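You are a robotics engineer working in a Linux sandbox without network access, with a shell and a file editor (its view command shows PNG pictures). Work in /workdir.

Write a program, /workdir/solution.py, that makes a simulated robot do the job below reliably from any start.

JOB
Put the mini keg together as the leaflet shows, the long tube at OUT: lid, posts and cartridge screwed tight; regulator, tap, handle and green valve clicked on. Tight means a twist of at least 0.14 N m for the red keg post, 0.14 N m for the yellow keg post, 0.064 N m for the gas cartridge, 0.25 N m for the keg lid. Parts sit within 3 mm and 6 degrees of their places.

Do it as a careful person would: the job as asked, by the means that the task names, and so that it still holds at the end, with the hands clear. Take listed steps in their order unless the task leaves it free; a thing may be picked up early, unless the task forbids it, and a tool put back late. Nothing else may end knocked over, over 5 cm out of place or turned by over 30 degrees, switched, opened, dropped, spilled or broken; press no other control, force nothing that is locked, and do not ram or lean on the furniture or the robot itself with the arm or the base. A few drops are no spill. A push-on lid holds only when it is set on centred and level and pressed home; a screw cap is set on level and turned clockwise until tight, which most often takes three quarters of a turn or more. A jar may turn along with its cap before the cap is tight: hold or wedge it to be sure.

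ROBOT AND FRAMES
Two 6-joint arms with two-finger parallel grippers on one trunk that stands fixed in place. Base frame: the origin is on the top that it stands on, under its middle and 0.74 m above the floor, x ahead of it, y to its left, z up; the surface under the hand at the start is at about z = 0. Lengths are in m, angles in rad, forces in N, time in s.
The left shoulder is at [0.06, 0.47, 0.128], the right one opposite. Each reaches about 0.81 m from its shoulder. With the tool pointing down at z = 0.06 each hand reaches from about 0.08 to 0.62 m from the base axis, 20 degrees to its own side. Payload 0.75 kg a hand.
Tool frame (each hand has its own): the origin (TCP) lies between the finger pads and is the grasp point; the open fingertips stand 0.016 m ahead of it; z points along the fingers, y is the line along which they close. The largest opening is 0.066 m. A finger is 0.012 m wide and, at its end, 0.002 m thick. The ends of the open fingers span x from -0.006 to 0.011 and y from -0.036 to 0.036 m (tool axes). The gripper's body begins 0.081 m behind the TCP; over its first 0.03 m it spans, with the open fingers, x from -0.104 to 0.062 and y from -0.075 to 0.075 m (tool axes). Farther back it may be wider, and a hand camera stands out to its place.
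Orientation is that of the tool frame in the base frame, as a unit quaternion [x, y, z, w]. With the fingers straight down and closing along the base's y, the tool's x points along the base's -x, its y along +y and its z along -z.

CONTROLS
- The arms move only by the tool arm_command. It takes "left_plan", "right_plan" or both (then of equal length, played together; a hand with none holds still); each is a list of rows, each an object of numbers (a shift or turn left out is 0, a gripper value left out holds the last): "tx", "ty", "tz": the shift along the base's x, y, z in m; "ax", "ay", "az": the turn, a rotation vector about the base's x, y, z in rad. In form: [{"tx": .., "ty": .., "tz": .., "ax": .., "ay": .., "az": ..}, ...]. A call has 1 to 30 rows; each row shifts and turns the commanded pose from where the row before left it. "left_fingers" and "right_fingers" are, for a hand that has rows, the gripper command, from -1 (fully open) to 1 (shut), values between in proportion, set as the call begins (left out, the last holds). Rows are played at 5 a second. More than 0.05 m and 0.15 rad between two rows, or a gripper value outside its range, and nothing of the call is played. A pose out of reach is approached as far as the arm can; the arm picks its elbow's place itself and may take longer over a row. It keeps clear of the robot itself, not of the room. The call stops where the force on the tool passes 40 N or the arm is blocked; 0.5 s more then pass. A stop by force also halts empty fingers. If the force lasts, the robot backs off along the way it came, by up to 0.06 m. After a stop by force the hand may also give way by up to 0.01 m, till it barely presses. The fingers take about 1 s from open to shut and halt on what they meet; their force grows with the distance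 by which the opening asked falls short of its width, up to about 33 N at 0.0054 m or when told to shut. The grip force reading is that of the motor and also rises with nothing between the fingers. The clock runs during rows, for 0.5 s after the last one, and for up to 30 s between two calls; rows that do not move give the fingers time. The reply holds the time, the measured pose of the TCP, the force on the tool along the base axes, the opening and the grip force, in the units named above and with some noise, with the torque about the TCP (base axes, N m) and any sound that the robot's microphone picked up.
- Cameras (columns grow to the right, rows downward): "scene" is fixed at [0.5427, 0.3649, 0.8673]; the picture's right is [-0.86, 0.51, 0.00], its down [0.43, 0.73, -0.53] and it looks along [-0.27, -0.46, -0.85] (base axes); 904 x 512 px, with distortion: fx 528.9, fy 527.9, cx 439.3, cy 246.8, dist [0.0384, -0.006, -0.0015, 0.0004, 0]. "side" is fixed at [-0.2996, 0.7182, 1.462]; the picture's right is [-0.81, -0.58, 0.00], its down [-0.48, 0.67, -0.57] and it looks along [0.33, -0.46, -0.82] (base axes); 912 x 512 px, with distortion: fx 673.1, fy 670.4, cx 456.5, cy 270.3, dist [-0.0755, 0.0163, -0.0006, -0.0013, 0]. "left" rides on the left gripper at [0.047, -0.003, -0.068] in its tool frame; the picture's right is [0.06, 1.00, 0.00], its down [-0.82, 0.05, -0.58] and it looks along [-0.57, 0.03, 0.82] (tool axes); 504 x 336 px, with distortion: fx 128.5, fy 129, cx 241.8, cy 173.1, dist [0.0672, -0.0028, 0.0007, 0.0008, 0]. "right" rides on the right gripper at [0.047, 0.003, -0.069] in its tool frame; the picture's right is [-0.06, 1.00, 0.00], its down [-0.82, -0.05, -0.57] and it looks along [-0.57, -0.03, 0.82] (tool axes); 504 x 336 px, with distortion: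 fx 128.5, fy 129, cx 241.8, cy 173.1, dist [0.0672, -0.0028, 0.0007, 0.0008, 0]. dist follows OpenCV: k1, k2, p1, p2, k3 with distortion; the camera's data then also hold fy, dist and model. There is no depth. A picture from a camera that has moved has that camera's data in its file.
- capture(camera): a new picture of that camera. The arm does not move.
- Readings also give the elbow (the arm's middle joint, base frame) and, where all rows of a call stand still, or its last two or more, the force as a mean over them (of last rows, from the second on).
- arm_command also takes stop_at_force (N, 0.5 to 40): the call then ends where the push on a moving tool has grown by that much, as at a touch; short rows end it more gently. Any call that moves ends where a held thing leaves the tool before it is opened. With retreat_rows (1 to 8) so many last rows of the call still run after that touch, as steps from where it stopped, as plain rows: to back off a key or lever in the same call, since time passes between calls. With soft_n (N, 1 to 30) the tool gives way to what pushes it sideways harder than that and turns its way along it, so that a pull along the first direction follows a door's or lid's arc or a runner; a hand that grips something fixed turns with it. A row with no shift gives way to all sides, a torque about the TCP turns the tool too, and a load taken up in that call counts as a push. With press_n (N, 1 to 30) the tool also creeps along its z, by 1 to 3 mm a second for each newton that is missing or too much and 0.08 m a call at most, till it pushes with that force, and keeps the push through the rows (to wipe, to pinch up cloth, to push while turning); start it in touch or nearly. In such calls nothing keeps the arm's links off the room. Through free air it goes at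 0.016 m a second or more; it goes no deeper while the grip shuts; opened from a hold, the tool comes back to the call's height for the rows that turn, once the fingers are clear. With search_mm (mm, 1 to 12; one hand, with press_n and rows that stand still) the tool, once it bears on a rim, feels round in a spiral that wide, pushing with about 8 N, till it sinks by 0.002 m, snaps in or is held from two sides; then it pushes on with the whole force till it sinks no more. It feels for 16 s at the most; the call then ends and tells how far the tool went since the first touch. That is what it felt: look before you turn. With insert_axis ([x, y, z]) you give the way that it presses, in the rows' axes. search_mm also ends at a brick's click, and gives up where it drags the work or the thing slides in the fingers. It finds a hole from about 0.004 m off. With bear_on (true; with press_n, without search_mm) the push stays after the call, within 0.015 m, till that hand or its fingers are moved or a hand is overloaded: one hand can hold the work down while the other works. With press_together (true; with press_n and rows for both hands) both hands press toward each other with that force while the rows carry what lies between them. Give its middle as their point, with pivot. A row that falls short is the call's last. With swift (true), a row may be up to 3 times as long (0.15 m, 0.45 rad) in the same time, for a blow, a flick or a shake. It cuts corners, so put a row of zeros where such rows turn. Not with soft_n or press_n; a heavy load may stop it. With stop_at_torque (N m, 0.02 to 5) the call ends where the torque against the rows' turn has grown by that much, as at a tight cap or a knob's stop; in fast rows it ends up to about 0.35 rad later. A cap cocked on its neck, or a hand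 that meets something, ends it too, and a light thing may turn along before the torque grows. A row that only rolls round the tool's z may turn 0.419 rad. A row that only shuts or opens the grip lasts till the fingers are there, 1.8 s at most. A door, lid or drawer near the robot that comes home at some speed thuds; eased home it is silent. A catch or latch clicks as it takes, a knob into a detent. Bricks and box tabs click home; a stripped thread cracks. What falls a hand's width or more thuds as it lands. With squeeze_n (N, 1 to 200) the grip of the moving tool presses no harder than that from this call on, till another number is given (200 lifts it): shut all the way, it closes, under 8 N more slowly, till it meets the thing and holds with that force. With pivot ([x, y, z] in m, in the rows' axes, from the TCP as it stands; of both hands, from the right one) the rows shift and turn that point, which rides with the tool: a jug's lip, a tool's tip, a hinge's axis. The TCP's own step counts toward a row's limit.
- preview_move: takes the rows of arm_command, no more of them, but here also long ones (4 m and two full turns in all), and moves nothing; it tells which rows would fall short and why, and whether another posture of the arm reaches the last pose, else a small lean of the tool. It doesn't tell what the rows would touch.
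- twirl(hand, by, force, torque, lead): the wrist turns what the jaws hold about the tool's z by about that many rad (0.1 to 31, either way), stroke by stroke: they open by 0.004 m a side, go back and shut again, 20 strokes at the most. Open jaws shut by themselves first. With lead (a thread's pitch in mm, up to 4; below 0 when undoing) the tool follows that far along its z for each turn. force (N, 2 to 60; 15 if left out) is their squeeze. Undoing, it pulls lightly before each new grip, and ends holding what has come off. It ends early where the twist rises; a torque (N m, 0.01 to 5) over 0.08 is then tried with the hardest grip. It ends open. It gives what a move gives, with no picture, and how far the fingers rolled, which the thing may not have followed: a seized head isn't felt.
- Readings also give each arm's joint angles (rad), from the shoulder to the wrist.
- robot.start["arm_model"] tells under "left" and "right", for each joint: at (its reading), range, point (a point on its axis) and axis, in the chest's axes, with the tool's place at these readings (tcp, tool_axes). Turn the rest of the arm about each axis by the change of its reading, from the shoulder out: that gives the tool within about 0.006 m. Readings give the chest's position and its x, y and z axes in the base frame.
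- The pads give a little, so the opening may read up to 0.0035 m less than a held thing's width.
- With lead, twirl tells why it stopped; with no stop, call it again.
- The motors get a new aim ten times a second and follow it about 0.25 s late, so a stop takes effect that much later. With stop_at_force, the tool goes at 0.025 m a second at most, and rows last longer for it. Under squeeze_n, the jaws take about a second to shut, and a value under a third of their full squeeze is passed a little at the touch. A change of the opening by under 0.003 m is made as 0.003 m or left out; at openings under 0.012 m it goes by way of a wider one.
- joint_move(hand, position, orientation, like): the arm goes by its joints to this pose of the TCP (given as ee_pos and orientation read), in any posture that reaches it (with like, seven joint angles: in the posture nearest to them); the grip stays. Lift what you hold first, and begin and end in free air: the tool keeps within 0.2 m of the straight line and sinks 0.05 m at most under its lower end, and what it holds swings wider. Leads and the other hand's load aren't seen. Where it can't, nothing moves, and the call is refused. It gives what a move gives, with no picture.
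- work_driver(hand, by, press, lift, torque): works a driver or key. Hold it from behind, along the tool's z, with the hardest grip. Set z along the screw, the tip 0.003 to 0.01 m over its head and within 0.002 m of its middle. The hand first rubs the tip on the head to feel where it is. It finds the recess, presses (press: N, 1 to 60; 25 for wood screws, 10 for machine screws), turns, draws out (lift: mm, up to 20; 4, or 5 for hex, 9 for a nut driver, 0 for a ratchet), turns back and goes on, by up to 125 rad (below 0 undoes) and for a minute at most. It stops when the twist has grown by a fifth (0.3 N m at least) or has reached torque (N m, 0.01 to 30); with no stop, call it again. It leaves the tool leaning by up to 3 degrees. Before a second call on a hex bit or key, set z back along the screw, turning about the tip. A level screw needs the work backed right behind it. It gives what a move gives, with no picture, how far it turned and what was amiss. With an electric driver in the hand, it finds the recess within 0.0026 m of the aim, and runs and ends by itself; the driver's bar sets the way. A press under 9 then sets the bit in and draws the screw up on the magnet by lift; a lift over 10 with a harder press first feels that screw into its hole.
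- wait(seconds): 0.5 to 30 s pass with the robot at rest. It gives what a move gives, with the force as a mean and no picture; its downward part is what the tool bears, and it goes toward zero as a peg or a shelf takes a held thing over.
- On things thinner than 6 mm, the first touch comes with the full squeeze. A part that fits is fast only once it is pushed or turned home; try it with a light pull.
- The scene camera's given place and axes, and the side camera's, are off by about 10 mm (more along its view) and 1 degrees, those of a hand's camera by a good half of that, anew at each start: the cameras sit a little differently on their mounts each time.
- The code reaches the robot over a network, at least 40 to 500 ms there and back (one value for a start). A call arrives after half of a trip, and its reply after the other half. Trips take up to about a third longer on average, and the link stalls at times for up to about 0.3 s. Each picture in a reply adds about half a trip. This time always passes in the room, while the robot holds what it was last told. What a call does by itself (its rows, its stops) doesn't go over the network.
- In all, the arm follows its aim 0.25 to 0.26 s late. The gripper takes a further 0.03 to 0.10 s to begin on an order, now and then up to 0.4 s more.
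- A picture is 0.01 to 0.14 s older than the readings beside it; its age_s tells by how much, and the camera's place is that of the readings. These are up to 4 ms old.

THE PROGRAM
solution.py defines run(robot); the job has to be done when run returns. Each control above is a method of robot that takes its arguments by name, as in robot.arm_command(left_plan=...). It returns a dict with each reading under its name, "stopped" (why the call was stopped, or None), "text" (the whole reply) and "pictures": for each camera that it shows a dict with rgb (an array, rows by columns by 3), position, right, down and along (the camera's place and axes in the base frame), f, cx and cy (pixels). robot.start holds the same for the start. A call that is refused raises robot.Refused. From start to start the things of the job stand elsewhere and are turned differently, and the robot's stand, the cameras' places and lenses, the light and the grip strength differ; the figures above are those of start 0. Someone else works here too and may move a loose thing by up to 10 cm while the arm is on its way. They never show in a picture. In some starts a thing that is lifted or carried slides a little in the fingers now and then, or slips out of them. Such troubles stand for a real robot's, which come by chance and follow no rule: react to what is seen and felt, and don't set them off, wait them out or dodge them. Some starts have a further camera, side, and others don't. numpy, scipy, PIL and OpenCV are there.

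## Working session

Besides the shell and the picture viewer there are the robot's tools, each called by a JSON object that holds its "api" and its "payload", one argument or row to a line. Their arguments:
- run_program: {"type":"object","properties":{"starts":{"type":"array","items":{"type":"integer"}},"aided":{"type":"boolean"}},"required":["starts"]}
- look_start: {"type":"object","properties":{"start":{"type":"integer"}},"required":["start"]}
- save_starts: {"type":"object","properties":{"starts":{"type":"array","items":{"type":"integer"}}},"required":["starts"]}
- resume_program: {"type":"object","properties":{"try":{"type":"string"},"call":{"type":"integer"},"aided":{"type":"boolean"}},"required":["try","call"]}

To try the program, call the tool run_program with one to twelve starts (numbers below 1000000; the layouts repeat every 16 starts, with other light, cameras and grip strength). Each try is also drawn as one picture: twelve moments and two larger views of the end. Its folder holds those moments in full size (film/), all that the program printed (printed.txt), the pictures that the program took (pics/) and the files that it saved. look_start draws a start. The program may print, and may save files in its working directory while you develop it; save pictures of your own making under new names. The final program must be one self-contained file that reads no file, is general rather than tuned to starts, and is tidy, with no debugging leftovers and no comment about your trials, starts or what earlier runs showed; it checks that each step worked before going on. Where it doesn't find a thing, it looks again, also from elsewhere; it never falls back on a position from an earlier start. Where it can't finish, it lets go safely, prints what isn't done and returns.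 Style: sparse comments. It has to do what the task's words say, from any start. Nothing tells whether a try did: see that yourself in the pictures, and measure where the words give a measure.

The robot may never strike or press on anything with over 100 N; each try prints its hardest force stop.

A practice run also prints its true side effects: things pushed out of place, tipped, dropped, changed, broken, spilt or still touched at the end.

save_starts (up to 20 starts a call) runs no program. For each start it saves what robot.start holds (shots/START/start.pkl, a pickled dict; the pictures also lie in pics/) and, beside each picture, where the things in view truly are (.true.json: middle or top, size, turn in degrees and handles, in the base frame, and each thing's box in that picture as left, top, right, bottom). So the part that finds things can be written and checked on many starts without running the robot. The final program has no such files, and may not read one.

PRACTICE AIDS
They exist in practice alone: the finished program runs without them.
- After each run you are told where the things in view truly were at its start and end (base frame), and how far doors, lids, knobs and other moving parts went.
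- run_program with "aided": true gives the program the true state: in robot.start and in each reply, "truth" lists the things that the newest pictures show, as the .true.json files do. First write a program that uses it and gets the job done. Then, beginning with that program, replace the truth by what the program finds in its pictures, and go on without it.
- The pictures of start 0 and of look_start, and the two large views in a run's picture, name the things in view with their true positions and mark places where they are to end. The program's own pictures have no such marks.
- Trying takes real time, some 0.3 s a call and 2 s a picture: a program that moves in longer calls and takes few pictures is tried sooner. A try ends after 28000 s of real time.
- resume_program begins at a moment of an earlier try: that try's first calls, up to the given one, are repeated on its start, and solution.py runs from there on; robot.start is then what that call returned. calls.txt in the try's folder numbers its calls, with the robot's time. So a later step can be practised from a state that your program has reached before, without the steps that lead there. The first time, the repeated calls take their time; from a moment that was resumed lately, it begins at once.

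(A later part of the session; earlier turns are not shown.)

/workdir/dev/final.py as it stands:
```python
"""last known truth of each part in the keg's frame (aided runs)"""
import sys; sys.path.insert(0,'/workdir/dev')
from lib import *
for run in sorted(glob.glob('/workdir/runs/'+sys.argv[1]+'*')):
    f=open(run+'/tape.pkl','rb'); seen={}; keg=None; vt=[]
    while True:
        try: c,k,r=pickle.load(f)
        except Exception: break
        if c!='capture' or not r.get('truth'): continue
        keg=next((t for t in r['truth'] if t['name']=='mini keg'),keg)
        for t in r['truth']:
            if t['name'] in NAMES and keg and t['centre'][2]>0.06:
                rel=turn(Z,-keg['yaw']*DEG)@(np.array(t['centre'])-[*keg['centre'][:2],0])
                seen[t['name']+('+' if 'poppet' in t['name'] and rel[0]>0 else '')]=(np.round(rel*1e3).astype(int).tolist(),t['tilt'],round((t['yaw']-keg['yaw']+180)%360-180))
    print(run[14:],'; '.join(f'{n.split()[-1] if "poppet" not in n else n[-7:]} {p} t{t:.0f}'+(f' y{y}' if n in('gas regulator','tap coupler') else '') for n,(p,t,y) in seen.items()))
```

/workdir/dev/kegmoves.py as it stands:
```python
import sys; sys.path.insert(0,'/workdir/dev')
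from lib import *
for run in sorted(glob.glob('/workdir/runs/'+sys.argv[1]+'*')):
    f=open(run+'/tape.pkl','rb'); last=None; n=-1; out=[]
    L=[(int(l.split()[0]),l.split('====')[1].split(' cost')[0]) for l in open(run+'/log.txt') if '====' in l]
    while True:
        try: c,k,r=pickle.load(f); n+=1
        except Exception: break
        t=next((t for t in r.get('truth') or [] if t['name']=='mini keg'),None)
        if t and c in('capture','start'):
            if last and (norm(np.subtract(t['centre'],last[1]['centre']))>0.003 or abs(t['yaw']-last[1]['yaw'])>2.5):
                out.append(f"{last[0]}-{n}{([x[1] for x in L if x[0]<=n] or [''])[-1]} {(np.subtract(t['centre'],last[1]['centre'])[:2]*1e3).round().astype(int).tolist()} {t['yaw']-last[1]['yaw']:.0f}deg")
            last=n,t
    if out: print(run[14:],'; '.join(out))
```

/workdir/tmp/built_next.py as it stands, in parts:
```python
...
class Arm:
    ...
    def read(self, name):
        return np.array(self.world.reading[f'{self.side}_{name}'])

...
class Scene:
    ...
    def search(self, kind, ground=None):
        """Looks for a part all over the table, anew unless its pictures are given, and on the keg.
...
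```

{"api": "run_program", "payload": {
  "starts": [122,123,124,125,126,127,129,130,131,132],
  "aided": true
}}

```text
start 122: the program ran to its end; ended at 2257 s after 1424 calls; force stops 0; side effects: none; picture: runs/075_start122/film.png
truly, at the start (base frame, m): mini keg middle [0.414, -0.109, 0.063], turned -166.0 degrees; short dip tube middle [0.461, 0.139, 0.018], turned 143.0 degrees; long dip tube middle [0.422, 0.167, 0.057], turned -84.0 degrees; poppet valve middle [0.212, 0.024, 0.013], turned -109.0 degrees; poppet valve middle [0.521, 0.205, 0.013], turned 97.0 degrees; lid gasket middle [0.136, -0.211, 0.003], turned -19.0 degrees; keg lid middle [0.387, -0.28, 0.007], turned -95.0 degrees; relief valve middle [0.518, 0.054, 0.009], turned 97.0 degrees; red keg post middle [0.234, -0.023, 0.013], turned -170.0 degrees; yellow keg post middle [0.243, -0.176, 0.013], turned -149.0 degrees; gas regulator middle [0.15, -0.11, 0.014], turned -83.0 degrees; tap coupler middle [0.382, -0.42, 0.01], turned -51.0 degrees; tap handle middle [0.243, -0.362, 0.011], turned -40.0 degrees; gas cartridge middle [0.175, 0.091, 0.009], turned -77.0 degrees; pear brew jar middle [0.482, 0.532, 0.061], turned -90.0 degrees; white plug middle [0.399, 0.431, 0.006], turned -180.0 degrees
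truly, at the end (base frame, m): mini keg middle [0.415, -0.114, 0.063], turned -172.0 degrees; short dip tube middle [0.472, -0.106, 0.108], turned -171.0 degrees; long dip tube middle [0.358, -0.122, 0.073], turned -44.0 degrees; poppet valve middle [0.358, -0.122, 0.132], turned -148.0 degrees; poppet valve middle [0.473, -0.106, 0.132], turned 139.0 degrees; lid gasket middle [0.414, -0.114, 0.115], turned -147.0 degrees; keg lid middle [0.415, -0.114, 0.125], turned -91.0 degrees; relief valve middle [0.415, -0.114, 0.136], turned 129.0 degrees; red keg post middle [0.472, -0.106, 0.129], turned -82.0 degrees; yellow keg post middle [0.358, -0.122, 0.129], turned 144.0 degrees; gas regulator middle [0.472, -0.102, 0.152], turned -172.0 degrees; tap coupler middle [0.355, -0.105, 0.149], turned -171.0 degrees; tap handle middle [0.358, -0.122, 0.183], turned -136.0 degrees; gas cartridge middle [0.472, -0.106, 0.191], turned 127.0 degrees; white plug middle [0.359, 0.431, 0.006], turned -180.0 degrees; white plug middle [0.399, 0.431, 0.006], turned -180.0 degrees
  [stop] 313 arm_command stopped in row 6 (right hand): the torque grew by the amount asked; the commanded pose is now the measured one
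  [stop] 368 arm_command stopped in row 3 (left hand): it sank and bears again, or is held from two sides; the commanded pose is now the measured one

start 123: the program ran to its end; ended at 2464 s after 1274 calls; force stops 0; side effects: none; picture: runs/075_start123/film.png
truly, at the start (base frame, m): mini keg middle [0.241, -0.024, 0.063], turned -88.0 degrees; short dip tube middle [0.437, 0.281, 0.018], turned -116.0 degrees; long dip tube middle [0.425, 0.147, 0.057], turned -82.0 degrees; poppet valve middle [0.221, 0.209, 0.013], turned -86.0 degrees; poppet valve middle [0.205, -0.158, 0.013], turned -30.0 degrees; lid gasket middle [0.473, -0.394, 0.003], turned 156.0 degrees; keg lid middle [0.316, -0.223, 0.007], turned 72.0 degrees; relief valve middle [0.46, -0.277, 0.009], turned 141.0 degrees; red keg post middle [0.281, 0.166, 0.013], turned 104.0 degrees; yellow keg post middle [0.338, -0.153, 0.017], turned -104.0 degrees; gas regulator middle [0.406, 0.22, 0.014], turned 36.0 degrees; tap coupler middle [0.108, -0.259, 0.01], turned 141.0 degrees; tap handle middle [0.444, -0.136, 0.011], turned 176.0 degrees; gas cartridge middle [0.179, 0.153, 0.036], turned -101.0 degrees; valve block middle [0.428, -0.2, 0.008], turned -90.0 degrees; tube block middle [0.432, 0.094, 0.011], turned -82.0 degrees
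truly, at the end (base frame, m): mini keg middle [0.242, -0.024, 0.063], turned -88.0 degrees; short dip tube middle [0.24, 0.034, 0.108], turned -145.0 degrees; long dip tube middle [0.244, -0.082, 0.073], turned -22.0 degrees; poppet valve middle [0.24, 0.034, 0.132], turned -103.0 degrees; poppet valve middle [0.244, -0.082, 0.132], turned 30.0 degrees; lid gasket middle [0.242, -0.025, 0.115], turned 53.0 degrees; keg lid middle [0.242, -0.024, 0.125], turned -46.0 degrees; relief valve middle [0.242, -0.024, 0.136], turned -57.0 degrees; red keg post middle [0.24, 0.034, 0.129], turned 15.0 degrees; yellow keg post middle [0.244, -0.082, 0.129], turned -88.0 degrees; gas regulator middle [0.237, 0.034, 0.152], turned -87.0 degrees; tap coupler middle [0.226, -0.082, 0.149], turned -89.0 degrees; tap handle middle [0.244, -0.082, 0.183], turned -129.0 degrees; gas cartridge middle [0.24, 0.034, 0.191], turned -90.0 degrees; white lead middle [0.329, 0.384, 0.003]; white plug middle [0.309, 0.481, 0.006], turned 180.0 degrees
  [stop] 377 arm_command stopped in row 3 (right hand): it sank and bears again, or is held from two sides; the commanded pose is now the measured one

start 124: the program ran to its end; ended at 2739 s after 1490 calls; force stops 1, the hardest at 48 N; side effects: none; picture: runs/075_start124/film.png
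truly, at the start (base frame, m): mini keg middle [0.298, -0.081, 0.063], turned -86.0 degrees; short dip tube middle [0.458, 0.22, 0.018], turned 59.0 degrees; long dip tube middle [0.398, 0.204, 0.057], turned -90.0 degrees; poppet valve middle [0.218, 0.08, 0.013], turned -25.0 degrees; poppet valve middle [0.451, -0.035, 0.013], turned 174.0 degrees; lid gasket middle [0.096, -0.011, 0.003], turned -47.0 degrees; keg lid middle [0.258, -0.364, 0.007], turned 163.0 degrees; relief valve middle [0.439, -0.096, 0.009], turned -148.0 degrees; red keg post middle [0.334, 0.071, 0.013], turned 52.0 degrees; yellow keg post middle [0.302, -0.293, 0.013], turned -144.0 degrees; gas regulator middle [0.295, 0.208, 0.014], turned 91.0 degrees; tap coupler middle [0.363, -0.314, 0.01], turned -120.0 degrees; tap handle middle [0.116, -0.318, 0.011], turned -93.0 degrees; gas cartridge middle [0.288, 0.132, 0.009], turned 22.0 degrees; pear brew jar middle [0.432, 0.582, 0.061], turned -90.0 degrees; white plug middle [0.309, 0.481, 0.006], turned -180.0 degrees
truly, at the end (base frame, m): mini keg middle [0.296, -0.081, 0.063], turned -85.0 degrees; short dip tube middle [0.292, -0.023, 0.108], turned 133.0 degrees; long dip tube middle [0.301, -0.138, 0.073], turned -18.0 degrees; poppet valve middle [0.292, -0.023, 0.132], turned -36.0 degrees; lid gasket middle [0.296, -0.08, 0.115], turned -87.0 degrees; keg lid middle [0.296, -0.081, 0.125], turned -8.0 degrees; relief valve middle [0.296, -0.081, 0.136], turned -26.0 degrees; red keg post middle [0.291, -0.023, 0.129], turned 51.0 degrees; yellow keg post middle [0.301, -0.139, 0.129], turned -14.0 degrees; gas regulator middle [0.288, -0.023, 0.152], turned -89.0 degrees; tap coupler middle [0.284, -0.14, 0.149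], turned -85.0 degrees; tap handle middle [0.301, -0.139, 0.183], turned 34.0 degrees; gas cartridge middle [0.291, -0.023, 0.191], turned 49.0 degrees; white lead middle [0.329, 0.384, 0.003]; white plug middle [0.309, 0.481, 0.006], turned -180.0 degrees; white plug middle [0.349, 0.481, 0.006], turned -180.0 degrees
  [stop] 314 arm_command stopped in row 6 (right hand): the torque grew by the amount asked; the commanded pose is now the measured one
  [stop] 367 arm_command stopped in row 3 (right hand): it sank and bears again, or is held from two sides; the commanded pose is now the measured one
  [stop] 653 arm_command stopped in row 6 (right hand): the force on the tool passed its limit at 48 N (the readings are from after the stop); the commanded pose is now the measured one

start 125: the program ran to its end; ended at 2334 s after 1275 calls; force stops 0; side effects: none; picture: runs/075_start125/film.png
truly, at the start (base frame, m): mini keg middle [0.318, -0.063, 0.063], turned -95.0 degrees; short dip tube middle [0.283, 0.162, 0.018], turned 46.0 degrees; long dip tube middle [0.401, 0.218, 0.057], turned -76.0 degrees; poppet valve middle [0.233, 0.094, 0.013], turned -20.0 degrees; poppet valve middle [0.446, -0.078, 0.013], turned -179.0 degrees; lid gasket middle [0.248, -0.366, 0.003], turned 140.0 degrees; keg lid middle [0.249, -0.274, 0.007], turned -65.0 degrees; relief valve middle [0.242, -0.377, 0.01], turned 9.0 degrees; red keg post middle [0.303, 0.072, 0.013], turned 150.0 degrees; yellow keg post middle [0.115, -0.102, 0.013], turned 20.0 degrees; gas regulator middle [0.161, 0.046, 0.014], turned 111.0 degrees; tap coupler middle [0.527, -0.349, 0.01], turned -15.0 degrees; tap handle middle [0.131, -0.243, 0.011], turned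 114.0 degrees; gas cartridge middle [0.212, 0.235, 0.009], turned -64.0 degrees; pear brew jar middle [0.432, 0.582, 0.061], turned -90.0 degrees; red plug middle [0.381, 0.481, 0.007], turned -180.0 degrees
truly, at the end (base frame, m): mini keg middle [0.318, -0.063, 0.063], turned -94.0 degrees; short dip tube middle [0.322, -0.006, 0.108], turned 178.0 degrees; long dip tube middle [0.313, -0.121, 0.073], turned 131.0 degrees; poppet valve middle [0.322, -0.006, 0.132], turned 7.0 degrees; poppet valve middle [0.313, -0.121, 0.132], turned 100.0 degrees; lid gasket middle [0.317, -0.064, 0.115], turned -31.0 degrees; keg lid middle [0.318, -0.063, 0.125], turned -74.0 degrees; relief valve middle [0.318, -0.063, 0.136], turned -99.0 degrees; red keg post middle [0.322, -0.006, 0.129], turned 163.0 degrees; yellow keg post middle [0.313, -0.121, 0.129], turned -36.0 degrees; gas regulator middle [0.318, -0.005, 0.152], turned -94.0 degrees; tap coupler middle [0.296, -0.12, 0.149], turned -95.0 degrees; tap handle middle [0.313, -0.121, 0.183], turned 159.0 degrees; gas cartridge middle [0.322, -0.006, 0.191], turned 180.0 degrees; white lead middle [0.329, 0.384, 0.003]; pear brew jar middle [0.432, 0.582, 0.061], turned -90.0 degrees
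  [stop] 311 arm_command stopped in row 5 (right hand): the torque grew by the amount asked; the commanded pose is now the measured one
  [stop] 350 arm_command stopped in row 3 (right hand): it sank and bears again, or is held from two sides; the commanded pose is now the measured one

start 126: the program ran to its end; ended at 2354 s after 1314 calls; force stops 0; side effects: none; picture: runs/075_start126/film.png
truly, at the start (base frame, m): mini keg middle [0.359, -0.065, 0.063], turned -94.0 degrees; short dip tube middle [0.385, 0.188, 0.018], turned 47.0 degrees; long dip tube middle [0.418, 0.199, 0.057], turned -82.0 degrees; poppet valve middle [0.301, 0.254, 0.013], turned -11.0 degrees; poppet valve middle [0.482, -0.076, 0.013], turned -92.0 degrees; lid gasket middle [0.387, -0.244, 0.003], turned 150.0 degrees; keg lid middle [0.417, -0.41, 0.007], turned -178.0 degrees; relief valve middle [0.221, -0.036, 0.009], turned 94.0 degrees; red keg post middle [0.297, 0.07, 0.013], turned 15.0 degrees; yellow keg post middle [0.197, -0.254, 0.013], turned -89.0 degrees; gas regulator middle [0.166, -0.016, 0.014], turned -99.0 degrees; tap coupler middle [0.227, -0.395, 0.01], turned 11.0 degrees; tap handle middle [0.225, -0.163, 0.011], turned 84.0 degrees; gas cartridge middle [0.308, 0.135, 0.009], turned -114.0 degrees; pear brew jar middle [0.482, 0.582, 0.061], turned -90.0 degrees; white plug middle [0.399, 0.481, 0.006], turned -180.0 degrees
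truly, at the end (base frame, m): mini keg middle [0.36, -0.064, 0.063], turned -95.0 degrees; short dip tube middle [0.365, -0.006, 0.108], turned -51.0 degrees; long dip tube middle [0.355, -0.122, 0.073], turned 12.0 degrees; poppet valve middle [0.365, -0.006, 0.132], turned 104.0 degrees; poppet valve middle [0.355, -0.122, 0.132], turned -146.0 degrees; lid gasket middle [0.359, -0.064, 0.115], turned 38.0 degrees; keg lid middle [0.36, -0.064, 0.125], turned -160.0 degrees; relief valve middle [0.36, -0.064, 0.136], turned 115.0 degrees; red keg post middle [0.365, -0.006, 0.129], turned 88.0 degrees; yellow keg post middle [0.355, -0.122, 0.129], turned -31.0 degrees; gas regulator middle [0.361, -0.006, 0.152], turned -94.0 degrees; tap coupler middle [0.338, -0.119, 0.149], turned -98.0 degrees; tap handle middle [0.355, -0.122, 0.183], turned -48.0 degrees; gas cartridge middle [0.365, -0.006, 0.191], turned 115.0 degrees; white plug middle [0.359, 0.481, 0.006], turned 180.0 degrees; white lead middle [0.379, 0.384, 0.003]
  [stop] 317 arm_command stopped in row 6 (right hand): the torque grew by the amount asked; the commanded pose is now the measured one
  [stop] 370 arm_command stopped in row 3 (left hand): it sank and bears again, or is held from two sides; the commanded pose is now the measured one
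  [stop] 795 arm_command stopped in row 6 (right hand): the torque grew by the amount asked; the commanded pose is now the measured one
  [stop] 938 arm_command stopped in row 5 (right hand): the torque grew by the amount asked; the commanded pose is now the measured one

start 127: the program ran to its end; ended at 2073 s after 1167 calls; force stops 0; side effects: none; picture: runs/075_start127/film.png
truly, at the start (base frame, m): mini keg middle [0.248, -0.072, 0.063], turned -92.0 degrees; short dip tube middle [0.46, 0.155, 0.018], turned -142.0 degrees; long dip tube middle [0.398, 0.204, 0.057], turned -90.0 degrees; poppet valve middle [0.18, 0.23, 0.013], turned -83.0 degrees; poppet valve middle [0.308, 0.172, 0.013], turned 102.0 degrees; lid gasket middle [0.353, -0.227, 0.003], turned 103.0 degrees; keg lid middle [0.164, -0.278, 0.007], turned -158.0 degrees; relief valve middle [0.454, -0.123, 0.009], turned 18.0 degrees; red keg post middle [0.183, 0.049, 0.013], turned 3.0 degrees; yellow keg post middle [0.27, -0.271, 0.013], turned 22.0 degrees; gas regulator middle [0.304, 0.116, 0.014], turned 133.0 degrees; tap coupler middle [0.387, -0.317, 0.01], turned -138.0 degrees; tap handle middle [0.393, -0.037, 0.011], turned -9.0 degrees; gas cartridge middle [0.142, 0.104, 0.009], turned -169.0 degrees; pear brew jar middle [0.432, 0.582, 0.061], turned -90.0 degrees; red plug middle [0.381, 0.481, 0.007], turned -180.0 degrees
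truly, at the end (base frame, m): mini keg middle [0.248, -0.073, 0.063], turned -92.0 degrees; short dip tube middle [0.251, -0.015, 0.108], turned 88.0 degrees; long dip tube middle [0.246, -0.131, 0.073], turned 161.0 degrees; poppet valve middle [0.251, -0.014, 0.132], turned 48.0 degrees; poppet valve middle [0.246, -0.131, 0.132], turned 144.0 degrees; lid gasket middle [0.249, -0.072, 0.115], turned -82.0 degrees; keg lid middle [0.248, -0.073, 0.125], turned 67.0 degrees; relief valve middle [0.248, -0.073, 0.136], turned -32.0 degrees; red keg post middle [0.251, -0.015, 0.129], turned -143.0 degrees; yellow keg post middle [0.246, -0.131, 0.129], turned -32.0 degrees; gas regulator middle [0.247, -0.015, 0.152], turned -91.0 degrees; tap coupler middle [0.229, -0.13, 0.149], turned -93.0 degrees; tap handle middle [0.246, -0.131, 0.183], turned 138.0 degrees; gas cartridge middle [0.251, -0.015, 0.191], turned 51.0 degrees; white lead middle [0.329, 0.384, 0.003]; white plug middle [0.309, 0.481, 0.006], turned 180.0 degrees
  [stop] 317 arm_command stopped in row 6 (right hand): the torque grew by the amount asked; the commanded pose is now the measured one
  [stop] 353 arm_command stopped in row 3 (right hand): it sank and bears again, or is held from two sides; the commanded pose is now the measured one

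start 129: the program ran to its end; ended at 2004 s after 1202 calls; force stops 0; side effects: none; picture: runs/075_start129/film.png
truly, at the start (base frame, m): mini keg middle [0.416, -0.153, 0.063], turned -97.0 degrees; short dip tube middle [0.435, 0.191, 0.018], turned 60.0 degrees; long dip tube middle [0.456, 0.121, 0.057], turned -88.0 degrees; poppet valve middle [0.391, 0.016, 0.013], turned 36.0 degrees; poppet valve middle [0.236, -0.015, 0.013], turned -91.0 degrees; lid gasket middle [0.25, -0.453, 0.003], turned 2.0 degrees; keg lid middle [0.427, -0.377, 0.007], turned -68.0 degrees; relief valve middle [0.236, -0.357, 0.009], turned 27.0 degrees; red keg post middle [0.332, 0.032, 0.013], turned -79.0 degrees; yellow keg post middle [0.264, -0.262, 0.013], turned 52.0 degrees; gas regulator middle [0.144, -0.169, 0.014], turned 154.0 degrees; tap coupler middle [0.487, -0.521, 0.01], turned 20.0 degrees; tap handle middle [0.267, -0.125, 0.011], turned -136.0 degrees; gas cartridge middle [0.325, 0.113, 0.036], turned -60.0 degrees; pear brew jar middle [0.482, 0.482, 0.061], turned -90.0 degrees; berry brew jar middle [0.482, 0.6, 0.061], turned -90.0 degrees
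truly, at the end (base frame, m): mini keg middle [0.415, -0.154, 0.063], turned -96.0 degrees; short dip tube middle [0.421, -0.096, 0.108], turned 129.0 degrees; long dip tube middle [0.409, -0.211, 0.073], turned -14.0 degrees; poppet valve middle [0.421, -0.096, 0.132], turned 91.0 degrees; poppet valve middle [0.409, -0.211, 0.132], turned -128.0 degrees; lid gasket middle [0.414, -0.154, 0.115], turned -132.0 degrees; keg lid middle [0.415, -0.154, 0.125], turned -35.0 degrees; relief valve middle [0.415, -0.154, 0.137], turned -51.0 degrees; red keg post middle [0.421, -0.096, 0.129], turned 144.0 degrees; yellow keg post middle [0.409, -0.211, 0.129], turned -73.0 degrees; gas regulator middle [0.418, -0.096, 0.152], turned -95.0 degrees; tap coupler middle [0.392, -0.21, 0.149], turned -95.0 degrees; tap handle middle [0.409, -0.211, 0.183], turned -163.0 degrees; gas cartridge middle [0.421, -0.096, 0.191], turned -73.0 degrees; pear brew jar middle [0.482, 0.482, 0.061], turned -90.0 degrees; white plug middle [0.359, 0.381, 0.006], turned 180.0 degrees
  [stop] 317 arm_command stopped in row 5 (right hand): the torque grew by the amount asked; the commanded pose is now the measured one
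  [stop] 320 arm_command stopped in row 4 (right hand): the torque grew by the amount asked; the commanded pose is now the measured one
  [stop] 375 arm_command stopped in row 3 (right hand): it sank and bears again, or is held from two sides; the commanded pose is now the measured one
  [stop] 1127 arm_command stopped in row 6 (right hand): the torque grew by the amount asked; the commanded pose is now the measured one

start 130: the program ran to its end; ended at 2106 s after 1185 calls; force stops 0; side effects: none; picture: runs/075_start130/film.png
truly, at the start (base frame, m): mini keg middle [0.327, -0.052, 0.063], turned -87.0 degrees; short dip tube middle [0.402, 0.2, 0.022], turned -95.0 degrees; long dip tube middle [0.405, 0.236, 0.057], turned -95.0 degrees; poppet valve middle [0.484, 0.227, 0.013], turned -59.0 degrees; poppet valve middle [0.417, 0.299, 0.013], turned -62.0 degrees; lid gasket middle [0.131, -0.066, 0.003], turned 152.0 degrees; keg lid middle [0.212, -0.377, 0.007], turned 72.0 degrees; relief valve middle [0.165, -0.061, 0.01], turned 6.0 degrees; red keg post middle [0.314, 0.124, 0.013], turned -9.0 degrees; yellow keg post middle [0.219, -0.297, 0.013], turned -42.0 degrees; gas regulator middle [0.286, 0.196, 0.014], turned 42.0 degrees; tap coupler middle [0.448, -0.326, 0.01], turned 19.0 degrees; tap handle middle [0.181, -0.199, 0.011], turned -108.0 degrees; gas cartridge middle [0.11, 0.173, 0.009], turned 35.0 degrees; cartridge block middle [0.218, 0.15, 0.015], turned -90.0 degrees; tube block middle [0.4, 0.182, 0.011], turned -95.0 degrees
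truly, at the end (base frame, m): mini keg middle [0.328, -0.048, 0.063], turned -84.0 degrees; short dip tube middle [0.323, 0.009, 0.108], turned 100.0 degrees; long dip tube middle [0.334, -0.106, 0.073], turned 140.0 degrees; poppet valve middle [0.334, -0.106, 0.132], turned -12.0 degrees; poppet valve middle [0.323, 0.009, 0.132], turned 128.0 degrees; lid gasket middle [0.328, -0.048, 0.115], turned -84.0 degrees; keg lid middle [0.328, -0.048, 0.125], turned -39.0 degrees; relief valve middle [0.328, -0.048, 0.137], turned -117.0 degrees; red keg post middle [0.323, 0.009, 0.129], turned -169.0 degrees; yellow keg post middle [0.334, -0.106, 0.129], turned -40.0 degrees; gas regulator middle [0.319, 0.009, 0.152], turned -85.0 degrees; tap coupler middle [0.317, -0.108, 0.149], turned -85.0 degrees; tap handle middle [0.334, -0.106, 0.183], turned 142.0 degrees; gas cartridge middle [0.323, 0.009, 0.191], turned -128.0 degrees; white lead middle [0.329, 0.384, 0.003]; white plug middle [0.309, 0.481, 0.006], turned -180.0 degrees
  [stop] 310 arm_command stopped in row 5 (right hand): the torque grew by the amount asked; the commanded pose is now the measured one
  [stop] 376 arm_command stopped in row 1 (right hand): the force on the tool changed by as much as was asked; the commanded pose now lies on the row's line, as far along as the tool got
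  [stop] 862 arm_command stopped in row 5 (right hand): the torque grew by the amount asked; the commanded pose is now the measured one

start 131: the program ran to its end; ended at 2533 s after 1546 calls; force stops 0; side effects: none; picture: runs/075_start131/film.png
truly, at the start (base frame, m): mini keg middle [0.317, -0.113, 0.063], turned -94.0 degrees; short dip tube middle [0.28, 0.11, 0.018], turned 163.0 degrees; long dip tube middle [0.432, 0.136, 0.057], turned -103.0 degrees; poppet valve middle [0.466, -0.128, 0.013], turned -83.0 degrees; poppet valve middle [0.186, -0.099, 0.013], turned 108.0 degrees; lid gasket middle [0.206, -0.301, 0.003], turned 92.0 degrees; keg lid middle [0.16, -0.206, 0.007], turned 101.0 degrees; relief valve middle [0.457, -0.027, 0.009], turned 93.0 degrees; red keg post middle [0.226, 0.022, 0.013], turned -103.0 degrees; yellow keg post middle [0.226, -0.238, 0.017], turned -84.0 degrees; gas regulator middle [0.308, 0.17, 0.014], turned 111.0 degrees; tap coupler middle [0.384, -0.427, 0.01], turned 64.0 degrees; tap handle middle [0.307, -0.278, 0.011], turned -15.0 degrees; gas cartridge middle [0.13, 0.068, 0.009], turned -84.0 degrees; pear brew jar middle [0.432, 0.532, 0.061], turned -90.0 degrees; red plug middle [0.381, 0.431, 0.007], turned -180.0 degrees
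truly, at the end (base frame, m): mini keg middle [0.314, -0.113, 0.063], turned -92.0 degrees; short dip tube middle [0.316, -0.056, 0.108], turned 8.0 degrees; long dip tube middle [0.312, -0.172, 0.073], turned -48.0 degrees; lid gasket middle [0.314, -0.113, 0.115], turned 46.0 degrees; keg lid middle [0.314, -0.113, 0.125], turned -147.0 degrees; relief valve middle [0.314, -0.113, 0.136], turned 149.0 degrees; red keg post middle [0.316, -0.055, 0.129], turned 52.0 degrees; yellow keg post middle [0.312, -0.171, 0.129], turned -115.0 degrees; gas regulator middle [0.313, -0.055, 0.152], turned -91.0 degrees; tap coupler middle [0.295, -0.171, 0.149], turned -92.0 degrees; tap handle middle [0.312, -0.171, 0.183], turned -114.0 degrees; gas cartridge middle [0.316, -0.055, 0.191], turned 149.0 degrees; pear brew jar middle [0.432, 0.532, 0.061], turned -90.0 degrees; white plug middle [0.309, 0.431, 0.006], turned 180.0 degrees; white plug middle [0.349, 0.431, 0.006], turned -180.0 degrees; red plug middle [0.381, 0.431, 0.007], turned -180.0 degrees
  [stop] 399 arm_command stopped in row 3 (left hand): it sank and bears again, or is held from two sides; the commanded pose is now the measured one
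  [stop] 1454 arm_command stopped in row 6 (right hand): the held thing left the tool; the commanded pose is now the measured one

start 132: the program ran to its end; ended at 2082 s after 1177 calls; force stops 0; side effects: none; picture: runs/075_start132/film.png
truly, at the start (base frame, m): mini keg middle [0.275, -0.119, 0.063], turned -89.0 degrees; short dip tube middle [0.265, 0.059, 0.018], turned 92.0 degrees; long dip tube middle [0.422, 0.062, 0.057], turned -94.0 degrees; poppet valve middle [0.348, 0.068, 0.013], turned 28.0 degrees; poppet valve middle [0.355, -0.274, 0.013], turned 34.0 degrees; lid gasket middle [0.419, -0.117, 0.003], turned -6.0 degrees; keg lid middle [0.276, -0.36, 0.007], turned 94.0 degrees; relief valve middle [0.471, -0.145, 0.009], turned -13.0 degrees; red keg post middle [0.287, 0.012, 0.017], turned -77.0 degrees; yellow keg post middle [0.129, -0.141, 0.013], turned -153.0 degrees; gas regulator middle [0.537, 0.115, 0.014], turned -112.0 degrees; tap coupler middle [0.173, -0.357, 0.01], turned -161.0 degrees; tap handle middle [0.296, -0.453, 0.011], turned 177.0 degrees; gas cartridge middle [0.128, -0.037, 0.009], turned 179.0 degrees; pear brew jar middle [0.432, 0.532, 0.061], turned -90.0 degrees; red plug middle [0.381, 0.431, 0.007], turned -180.0 degrees
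truly, at the end (base frame, m): mini keg middle [0.273, -0.124, 0.063], turned -90.0 degrees; short dip tube middle [0.273, -0.067, 0.108], turned 92.0 degrees; long dip tube middle [0.273, -0.183, 0.073], turned -82.0 degrees; poppet valve middle [0.273, -0.067, 0.132], turned 28.0 degrees; poppet valve middle [0.273, -0.182, 0.132], turned 51.0 degrees; lid gasket middle [0.273, -0.125, 0.115], turned 32.0 degrees; keg lid middle [0.273, -0.124, 0.125], turned -86.0 degrees; relief valve middle [0.273, -0.124, 0.136], turned -166.0 degrees; red keg post middle [0.273, -0.066, 0.129], turned -115.0 degrees; yellow keg post middle [0.273, -0.182, 0.129], turned -28.0 degrees; gas regulator middle [0.269, -0.066, 0.152], turned -89.0 degrees; tap coupler middle [0.256, -0.183, 0.149], turned -87.0 degrees; tap handle middle [0.273, -0.182, 0.183], turned -115.0 degrees; gas cartridge middle [0.273, -0.066, 0.191], turned -172.0 degrees; pear brew jar middle [0.432, 0.532, 0.061], turned -90.0 degrees; white plug middle [0.309, 0.431, 0.006], turned -180.0 degrees
  [stop] 311 arm_command stopped in row 5 (right hand): the torque grew by the amount asked; the commanded pose is now the measured one
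  [stop] 365 arm_command stopped in row 1 (right hand): the force on the tool changed by as much as was asked; the commanded pose now lies on the row's line, as far along as the tool got
```

```bash
cd /workdir; python dev/brief.py 075 | fold -w 220; python dev/final.py 075 | cut -c1-220; python dev/kegmoves.py 075 | cut -c1-200; grep -E "HELD DOWN|UPWARD|square|LOOK_FROM" runs/075*/log.txt | cut -c1-170 | sed 's#runs/075_start##; s#/log.txt##' | tr '\n' ';'
```

```text
075_start122  #173| gask r2.4 +14.8 s0.74 #214| lid r0.3 +5.6 s0.56 T42,18,S80@2.09 #320| valv rinf > valv l2.9 S +0.9 #373| sho r6.8 -38.3 -31.6 +22.4 #498| lon l2.7 +91.7 #549| popp l5.0 +-0.1 s0.37 #604| popp r0.1 -7.
1 -7.1 +0.8 s0.42 #683| s0.25 red r2.0 S S -13.7 S -12.6 S -13.2 +8.1 s0.60 T6,26,47@3.08 #919| s0.27 yel r2.2 +6.6 s0.63 T17,23,34@3.08 #1063| regu r2.9 +4.3 #1097| tap r2.0 S S +7.0 S S +6.4 S #1171| cart l5.7 +4.5 s0.
69 T1,20,19@3.20 #1376| hand r2.1 +3.2 #1416|
075_start123  #175| gask r2.2 +14.5 s0.73 #219| lid r0.3 +5.6 s0.57 T2,23,66@2.10 #327| valv r11.4 > valv r2.4 +0.5 #382| sho l1.1 +19.1 #428| lon l1.1 +91.5 #494| popp l0.0 +1.5 S s0.36 #543| popp r0.2 -6.0 +1.3 s0.29 #
620| s0.28 red l2.2 S S -11.0 -13.0 -12.9 +6.2 s0.58 T16,15,46@3.13 #799| s0.30 yel r0.0 +6.2 s0.57 T13,31,41@3.04 #941| regu l17.4 > S regu l0.1 +7.0 #997| tap r2.5 S S S +5.9 #1038| cart l0.1 -8.7 -9.0 +4.3 s0.71 T2,11
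,11@2.99 #1180| hand r8.1 > hand r1.0 -9.6 -9.9 S +2.8 #1268|
075_start124  #175| gask r2.6 +14.6 s0.69 #214| lid r0.3 S +5.3 s0.54 T3,25,S74@2.06 #321| valv rinf > valv r2.4 S S +2.8 #372| sho l1.2 +22.1 #420| lon l3.9 +92.7 S #480| popp r0.3 +0.6 s0.24 #527| popp r0.3 +3.9 s-0.03
 !!573:the poppet is not in its seat!! s0.07 SEARCH(poppet) popp rinf > !!653:stopped in row 6 (right hand): the force on the tool passed !! SEARCH(poppet) popp rinf > popp r5.2 -6.6 -7.2 +-0.1 s0.26 #850| s0.37 red l2.9
 +6.2 s0.52 T16,25,45@3.04 #981| s0.25 yel r4.8 +5.1 s0.37 T3,24,28@3.04 #1116| regu l20.2 > S regu l0.6 +6.0 #1167| tap r1.9 S S S -14.8 S +6.5 S #1224| cart l5.0 +4.0 S s0.57 T6,14,19@3.10 #1344| hand r0.9 !!1346:the h
andle is not where it was!! hand r4.3 !!1371:something holds the hand up!! hand r4.3 !!1385:out of reach!! hand r6.3 !!1402:something holds the hand up!! hand r6.3 !!1416:out of reach!! hand r8.3 > S S hand r1.0 +1.9 #14
84|
075_start125  #176| gask r3.7 +14.1 s0.65 #216| lid r0.3 S +5.2 s0.51 T4,23,S89@2.10 #318| valv r2.4 S S +2.3 #355| sho l1.2 +22.5 !!411:the short tube is not in its seat!! #426| lon l3.6 +92.4 !!484:the long tube is not
 in its seat!! #499| popp r0.5 +0.2 s0.26 #545| popp r0.6 +0.5 s0.37 #598| s0.29 red l1.6 -12.4 +6.8 s0.55 T17,26,44@3.08 #745| s0.23 yel r3.5 S S -12.4 +5.5 s0.64 T10,27,26@3.00 #899| regu l17.8 > !!911:the fingers miss
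ed the regulator!! regu l18.5 > regu l0.8 +5.7 #982| tap r1.8 S S S +3.6 S S #1030| cart l5.3 +2.1 s0.65 T15@3.02 #1190| hand r5.7 -10.5 -9.4 -9.4 +1.9 #1269|
075_start126  #180| gask r2.4 +14.4 s0.72 #221| lid r0.3 S +5.3 S s0.53 T6,6,S76@2.07 #324| valv r15.1 > valv l2.4 +1.1 #375| sho l3.5 !!376:no clear way!! sho l4.4 S +23.3 #444| lon l4.1 +89.1 !!504:the long tube is not
 in its seat!! #519| popp l0.5 +0.7 s0.31 #564| popp r2.4 +1.2 s0.29 #614| s0.30 red l4.2 +6.2 s0.59 TS41@3.05 #802| s0.31 yel r4.1 S S S +6.1 s0.68 T20,2,S45@3.12 #945| regu r11.0 > regu r2.7 +6.0 #1007| tap r2.0 S S S 
+6.0 S #1046| cart l4.9 +3.5 s0.70 T8,21,17@3.16 #1226| hand r2.2 -9.3 -10.9 S -11.0 S +3.5 #1307|
075_start127  #180| gask r2.2 +15.4 s0.74 #221| lid r0.3 +5.7 s0.56 T4,5,S74@2.03 #324| valv r4.3 +5.7 #362| sho l1.3 +21.7 #411| lon l1.6 +92.6 #462| popp l0.4 +0.9 s0.18 #513| popp l1.3 +0.6 s0.57 #562| s0.27 red l9.7 
> red r1.2 +6.1 s0.63 T8,25,27@3.00 #725| s0.27 yel r1.3 +5.9 s0.53 T15,28,26@3.04 #864| regu l17.8 > regu l0.3 +3.5 #925| tap r1.9 S S S -21.0 S +5.1 S #989| cart l2.4 -7.2 +3.7 s0.61 T5,8,20@3.05 #1118| hand l3.4 +2.1 
#1161|
075_start129  #173| gask r2.7 +14.4 s0.72 #219| lid r0.3 +5.7 s0.53 TS40,28,S92@2.11 #327| valv r13.6 > valv r2.4 S +3.0 #380| sho l2.9 +22.0 S #433| lon r2.8 -104.5 -105.5 +91.5 #529| popp r0.5 +2.2 s0.31 #579| popp r0.
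1 +2.8 s0.37 #623| s0.39 red r3.4 S S +7.0 S s0.67 T14,29,39@3.08 #761| s0.26 yel r8.8 > yel r1.1 +6.8 s0.51 T21,28,36@3.03 #910| regu r6.7 +4.6 #949| tap r4.5 +5.4 #992| cart r0.3 +3.2 s0.60 T2,12,14@3.07 #1136| hand r8
.2 > hand r1.1 +1.3 #1195|
075_start130  #169| gask r2.3 +13.8 s0.72 #212| lid r0.7 +5.0 s0.60 T5,4,S79@2.02 #317| valv l1.1 !!322:the green valve is not where it was!! valv r3.7 !!336:the green valve has moved out of this grasp!! valv r4.2 +5.6 #
385| sho l1.4 +21.7 #439| lon l2.1 +91.3 #489| popp l0.4 +0.5 s0.30 #536| popp l1.5 +1.2 s0.50 #588| s0.27 red l2.1 S +7.0 s0.56 T19,27,35@3.08 #731| s0.25 yel r1.2 +6.7 s0.51 T20,8,S40@3.13 #868| regu l17.5 > regu l0.3 
+6.2 #928| tap r1.7 S S S +6.1 S S #973| cart l3.8 S S +3.1 S s0.70 T10,18,19@3.00 #1137| hand l5.2 S +1.8 #1179|
075_start131  #179| gask r2.2 +14.7 s0.73 #224| lid r0.3 !!228:the lid is not where it was!! lid r0.5 +5.8 s0.58 T33,64,63@2.15 #353| valv rinf > valv l2.6 S +3.5 #407| sho l1.2 S -34.6 +22.0 S S +22.1 S S -34.3 -33.7 S 
+23.7 !!617:the short tube does not go in!! S sho l4.8 !!644:the short tube is not where it was!! SEARCH(tube) sho l4.9 +21.2 !!742:the short tube is not in its seat!! #759| lon r1.9 -107.1 S +92.3 !!834:the long tube is
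 not in its seat!! #850| popp r0.4 +0.4 s0.29 #897| popp r0.6 +0.8 s0.37 #940| s0.35 red l4.8 +6.5 s0.62 T9,27,28@3.04 #1072| s0.25 yel r0.0 +6.5 s0.55 T20,31,31@3.08 #1210| regu l20.9 > regu r5.0 +6.7 #1267| tap r1.5 S 
S S +6.9 S S #1311| cart l4.8 +3.7 s0.75 T5,10,20@3.06 #1439| hand r1.7 !!1454:stopped in row 6 (right hand): the held thing left the tool;!! hand r2.7 -11.0 -9.7 +1.8 #1539|
075_start132  #176| gask r2.5 +12.8 s0.73 #215| lid r0.3 +5.0 S s0.53 T9,22,S78@2.06 #318| valv rinf > valv r2.4 +4.8 #373| sho r1.1 +22.0 #424| lon r1.1 +90.8 #479| popp r0.3 +0.3 s0.38 #531| popp r0.1 +1.0 s0.40 #569| 
s0.32 red r0.4 !!589:the fingers missed the red post!! s0.32 red l0.4 +6.5 s0.65 T19,23,40@3.12 #733| s0.31 yel r1.9 S S +5.8 s0.56 T16,25,34@3.07 #869| regu rinf > regu r3.5 +7.3 #926| tap r2.9 -14.7 S +7.3 S S #990| ca
rt r6.5 -6.5 +2.8 S s0.73 T10,17,11@3.08 #1128| hand r0.9 +5.3 #1170|
075_start122 gasket [1, 0, 115] t0; lid [0, 0, 125] t0; valve [0, 0, 136] t0; tube [-58, 0, 108] t0; tube [58, 0, 73] t0; t valve [-59, 0, 132] t0;  valve+ [58, 0, 132] t0; post [-58, 0, 129] t0; post [58, 0, 129] t0; re
075_start123 gasket [1, 0, 115] t0; lid [0, 0, 125] t0; valve [0, 0, 136] t0; tube [-58, 0, 108] t0; tube [58, 0, 73] t0; t valve [-58, 0, 132] t0;  valve+ [58, -1, 132] t0; post [-58, 0, 129] t0; post [58, 0, 129] t0; r
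075_start124 gasket [-1, 0, 115] t0; lid [0, 0, 125] t0; valve [0, 0, 136] t0; tube [-58, 1, 108] t0; tube [57, 0, 73] t0; t valve [-58, 1, 132] t0;  valve+ [57, 0, 132] t0; post [-58, 0, 129] t0; post [58, 0, 129] t0; r
075_start125 gasket [1, -1, 115] t0; lid [0, 0, 125] t0; valve [0, 0, 136] t0; tube [-57, 0, 108] t0; tube [58, -1, 73] t0; t valve [-57, 0, 132] t0;  valve+ [58, -1, 132] t0; post [-57, 0, 129] t0; post [58, -1, 129] t0
075_start126 gasket [0, -1, 115] t0; lid [0, 0, 125] t0; valve [0, 0, 136] t0; tube [-58, 0, 108] t0; tube [58, 0, 73] t0; t valve [-58, 0, 132] t0;  valve+ [58, 0, 132] t0; post [-58, 0, 129] t0; post [58, 0, 129] t0; r
075_start127 gasket [-1, 1, 115] t0; lid [0, 0, 125] t0; valve [0, 0, 136] t0; tube [-58, 1, 108] t0; tube [58, 0, 73] t0; t valve [-59, 1, 132] t0;  valve+ [58, 0, 132] t0; post [-58, 1, 129] t0; post [58, 0, 129] t0; r
075_start129 gasket [0, -1, 115] t0; lid [0, 0, 125] t0; valve [0, 0, 137] t1; tube [-58, 0, 108] t0; tube [57, 0, 73] t0; t valve [-58, 0, 132] t0;  valve+ [57, 0, 132] t0; post [-58, 0, 129] t0; post [57, 0, 129] t0; r
075_start130 gasket [0, 0, 115] t0; lid [0, 0, 125] t0; valve [0, 0, 137] t0; tube [-57, 1, 108] t0; tube [58, 0, 73] t0; t valve [-57, 1, 132] t0;  valve+ [58, 0, 132] t0; post [-58, 1, 129] t0; post [58, 0, 129] t0; re
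075_start131 gasket [0, 0, 115] t0; lid [0, 0, 125] t0; valve [0, 0, 136] t0; tube [-57, 0, 108] t0; tube [59, 0, 73] t0; t valve [-57, 0, 132] t0;  valve+ [58, 0, 132] t0; post [-58, 0, 129] t0; post [58, 0, 129] t0; re
075_start132 gasket [1, 0, 115] t0; lid [0, 0, 125] t0; valve [0, 0, 136] t0; tube [-57, 0, 108] t0; tube [58, 0, 73] t0; t valve [-57, 0, 132] t0;  valve+ [58, 0, 132] t0; post [-58, 0, 129] t0; post [58, 0, 129] t0; re
075_start122 1347-1361 cartridge left [1, -3] -3deg
075_start131 1033-1053 red post left [-3, -1] 2deg
122:1137 square 2.34;122:1163 square -0.56;123:1029 square 0.68;124:1214 square -0.46;125:1019 square 5.15;125:1022 square 0.61;126:1039 square 2.00;127: 979 square 1.33;129: 984 square 3.43;130: 962 square 3.65;130: 965 square 0.78;131:1300 square 3.58;131:1303 square -0.07;132: 977 square 4.42;132: 980 square -1.80;
```

```bash
cd /workdir; cat > tmp/turns.py <<'E'
import glob,re,sys,os
for run in sorted(sum((glob.glob(f'/workdir/runs/{r}*') for r in sys.argv[1:]),[])):
    L=open(run+'/log.txt').read().splitlines(); out=[]
    for name in ('lid','red post','yellow post','cartridge'):
        idx=[i for i,l in enumerate(L) if re.search(f'TRUTH {name} ',l)]
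        if len(idx)<2: continue
        a,b=[re.search(r'yaw (\S+) .*keg \[.*\] (\S+)',L[i]).groups() for i in idx[-2:]]
        d=((float(a[0])-float(a[1]))-(float(b[0])-float(b[1]))+180)%360-180
        last=[l for l in L[idx[-2]:idx[-1]] if 'turns' in l][-1].split()
        out.append(f'{name[:3]} {d:+4.0f} ({float(last[-2]):.2f}; {" ".join(last[-7:-4])})')
    print(os.path.basename(run)[-3:],' | '.join(out))
E
python tmp/turns.py 066 073 075 | cut -c1-220
```

```text
100 lid   -1 (2.05; 7/1 39/5 71/5) | red   +2 (3.08; 8/1 24/6 31/3) | yel   +2 (3.07; 16/8 24/8 32/8) | car   +1 (3.04; 8/5 17/2 12/6)
102 lid   -2 (2.07; 5/3 22/4 S67/4) | red   +0 (3.08; 10/7 24/3 31/6) | yel   +0 (3.00; 14/7 25/6 39/8) | car   -1 (3.00; 4/-0 16/11 16/10)
103 lid   -2 (2.02; 7/1 8/2 S79/1) | red   -1 (3.08; 7/8 29/7 29/6) | yel  +17 (3.12; 18/8 27/5 34/8) | car  +15 (3.16; 10/3 18/1 16/0)
104 lid   -2 (2.06; 4/7 21/5 S76/6) | red  +14 (3.04; 10/1 28/2 24/10) | yel   +1 (3.05; 12/1 21/5 38/3) | car  +13 (3.10; 6/0 10/1 20/5)
105 lid   +8 (2.03; 5/3 6/4 S70/4) | red   +0 (3.06; 8/4 22/5 42/4) | yel   +1 (3.02; 10/4 22/5 38/4) | car   +0 (3.08; 11/3 16/10 18/8)
106 lid   +4 (2.06; 2/11 29/12 S76/-1) | red   -4 (3.00; 14/1 27/1 31/1) | yel   -1 (3.08; 14/5 27/3 38/4) | car   +1 (3.02; 1274 stroke S26/5)
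107 lid  +18 (2.13; 27/7 63/6 65/9) | red   +0 (3.09; 8/3 19/6 45/5) | yel   +1 (3.04; 15/1 27/2 44/5) | car   +0 (3.01; 3/8 10/8 21/7)
109 lid  +20 (2.10; 3/10 34/11 75/9) | red  +14 (3.08; 19/4 25/3 37/4) | yel   +1 (3.00; 16/0 29/7 36/4) | car   +7 (3.04; 1130 stroke 22/12)
120 lid  +12 (2.06; 8/9 30/5 S76/8) | red  +13 (3.04; 14/9 23/9 26/0) | yel   +3 (3.04; 19/3 26/-1 24/5) | car   -1 (3.06; 10/5 5/13 19/1)
121 lid   -1 (2.02; 7/1 4/1 S90/0) | red  +13 (3.06; 7/4 22/2 38/2) | yel   -5 (3.00; 11/-0 23/4 24/4)
128 lid   -2 (2.01; 6/10 16/6 S75/5) | red  +12 (3.04; 9/3 24/3 29/2) | yel  +15 (3.13; 5/3 S27/-6 40/-4) | car   -1 (3.02; 1187 stroke 20/14)
133 lid  +20 (2.10; 6/8 23/8 S75/3) | red   -3 (3.08; 5/5 26/5 31/3) | yel  +17 (3.08; 20/8 26/7 23/7) | car  +15 (3.08; 11/3 15/7 19/12)Traceback (most recent call last):
  File "/workdir/tmp/turns.py", line 9, in <module>
    last=[l for l in L[idx[-2]:idx[-1]] if 'turns' in l][-1].split()
         ~~~~~~~~~~~~~~~~~~~~~~~~~~~~~~~~~~~~~~~~~~~~~~~^^^^
IndexError: list index out of range
```

```bash
cd /workdir; awk '$1>=1344 && $1<=1430' runs/075_start124/log.txt | cut -c1-200; awk '$1>=550 && $1<=700' runs/075_start124/log.txt | grep -v " keg 0" | cut -c1-200
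```

```text
1344 keg 0.53 517 [-0.3 -2.0 -0.3 10.9 2.9 9.3]
1344 TRUTH cartridge [-58.2 0.1 191.0] yaw 49.00 tilt 0 keg [296.0 -81.0 63.0] -85.00 0 
1344 SAVED 12 t 2469.80
1344 ==== handle right cost 0.88 lean 45.00 depth 11.00 at [0.0 0.0 40.0] yaw 135.00
1346 fit 0.00 0.01 [0.9 -0.4 0.1 0.2 -0.0 20.3]
1346 TROUBLE the handle is not where it was
1352 keg 0.50 454 [0.5 -0.1 0.8 9.3 -5.5 11.9]
1359 look handle [118.3 -318.4 12.4] 0.68 0.53 [179.4 -326.4 11.8] 0.05 err [1, 0, 1] tilt 86
1366 look handle [179.4 -326.4 11.8] 0.73 0.60 [179.2 -326.6 11.9] 0.05 err [1, -1, 1] tilt 86
1366 ==== handle right cost 4.27 lean 45.00 depth 11.00 at [0.0 0.0 40.0] yaw 135.00
1368 fit 0.77 0.64 [0.0 -0.9 -0.2 -0.2 -0.1 -0.7]
1368 room 4.04 -2.50
1370 fit 0.81 0.70 [-0.6 0.3 -0.6 0.1 0.0 -0.5]
1370 room 4.04 -2.50
1371 SHORT [8.7 -11.7 14.9] 13.00
1371 TROUBLE something holds the hand up
1378 keg 0.55 501 [-0.8 -1.6 0.4 -2.1 -1.8 -7.8]
1384 look handle [178.7 -327.1 11.2] 0.74 0.61 [179.3 -326.9 12.0] 0.05 err [1, -1, 1] tilt 86
1384 ==== handle right cost 4.28 lean -37.50 depth 11.00 at [0.0 -0.0 40.0] yaw 150.00
1385 TROUBLE out of reach
1390 keg 0.50 438 [0.0 0.7 0.7 9.4 -6.9 7.4]
1396 look handle [179.3 -326.9 12.0] 0.74 0.61 [179.2 -326.9 11.9] 0.05 err [1, -1, 1] tilt 86
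1396 ==== handle right cost 6.26 lean 45.00 depth 11.00 at [0.0 0.0 40.0] yaw 135.00
1399 fit 0.79 0.65 [0.1 -0.6 0.0 -0.3 -0.2 1.3]
1399 room 4.04 -2.50
1401 fit 0.80 0.67 [-0.5 0.2 -0.4 0.4 0.2 -2.5]
1401 room 4.04 -2.50
1402 SHORT [8.8 -10.7 15.2] 13.00
1402 TROUBLE something holds the hand up
1409 keg 0.59 502 [-1.1 -1.8 0.2 -3.8 -3.9 -8.1]
1415 look handle [178.8 -327.3 11.4] 0.73 0.59 [179.3 -326.8 12.0] 0.05 err [1, -1, 1] tilt 86
1415 ==== handle right cost 6.32 lean -37.50 depth 11.00 at [0.0 -0.0 40.0] yaw 150.00
1416 TROUBLE out of reach
1421 keg 0.51 437 [-0.5 1.1 0.8 9.6 -7.9 11.3]
1427 look handle [179.3 -326.8 12.0] 0.73 0.58 [179.3 -326.9 11.9] 0.05 err [1, -1, 1] tilt 86
1427 ==== handle right cost 8.30 lean 45.00 depth 11.00 at [0.0 0.0 40.0] yaw 135.00
1427 relay 1.98 0.97 right -127.50 [417.2 -358.6 9.7]
1429 fit 0.83 0.74 [-0.3 -0.4 -0.7 0.0 0.0 4.9]
1429 room 4.08 -2.50
 564 touch 5.5/3.0/0.2 4.5/3.3/0.5 1.3/0.7/0.2 1.2/2.2/0.2 0.0/2.3/0.3 -0.7/2.8/0.2 -3.0/1.2/0.8 -3.1/2.5/0.7 False
 565 try [0.0 0.0] from [0.0 0.3 12.6] to [0.0 -0.3 3.9] mouth 7.00 [-1.1 -1.6 6.8] True
 567 load 2 0.35 [0.8 -0.0 0.2 -0.6 9.1 0.2] slid 0.44 [7.2 -0.0 4.5 -0.5 -19.1 -0.3] 9.00
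 567 IN seen [-0.6 -1.2 4.3]
 568 SHORT [0.2 0.5 4.6] 13.00
 568 sink 4.28 [0.2 0.5 0.3] [2.9 4.1 4.4]
 570 HEARD thud
 573 sits poppet -0.03 0.34 2 [0.1 -0.3 -0.0 0.3 -4.9 0.0]
 573 TRUTH poppet [-58.1 0.1 132.0] yaw -37.00 tilt 0 keg [298.0 -81.0 63.0] -86.00 0 
 573 TROUBLE the poppet is not in its seat
 587 sits poppet 0.07 0.39 3 [0.1 -0.4 -0.4 -0.5 -1.9 -0.1]
 587 TRUTH poppet [-58.1 0.1 132.0] yaw -37.00 tilt 0 keg [298.0 -81.0 63.0] -86.00 0 
 593 look poppet [302.8 -139.7 137.8] 0.38 0.35 [259.4 -45.5 127.7] 1.00 err [-35, -22, -4] tilt 0
 599 look poppet [259.4 -45.5 127.7] 0.39 0.35 [260.8 -38.0 114.9] 0.00 err [-33, -15, -17] tilt 0
 599 SEARCH poppet
 641 look poppet [459.8 311.6 12.7] NOTHING
 648 look poppet [281.0 -212.2 4.1] 0.44 0.39 [281.6 -213.0 5.0] 0.00 err [2, -1, 0] tilt 90
 648 ==== poppet right cost inf lean -172.50 depth 13.50 at [0.0 -0.0 17.0] yaw 0.00
 648 relay 13.00 7.85 right -112.50 [452.4 -466.2 5.0]
 650 fit 0.41 0.38 [1.9 -0.5 0.1 -0.0 0.1 -111.2]
 650 room -0.07 -2.50
 652 fit 0.41 0.36 [-2.6 -0.6 0.6 0.0 -0.0 -7.7]
 652 room 0.39 -2.50
 653 TROUBLE stopped in row 6 (right hand): the force on the tool passed its limit at 48 N (the readings are from after the stop); the commanded pose is now the measured one
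 666 look poppet [281.0 -214.0 5.7] 0.44 0.37 [281.5 -211.5 6.0] -0.00 err [2, 0, 1] tilt 90
 666 SEARCH poppet
```

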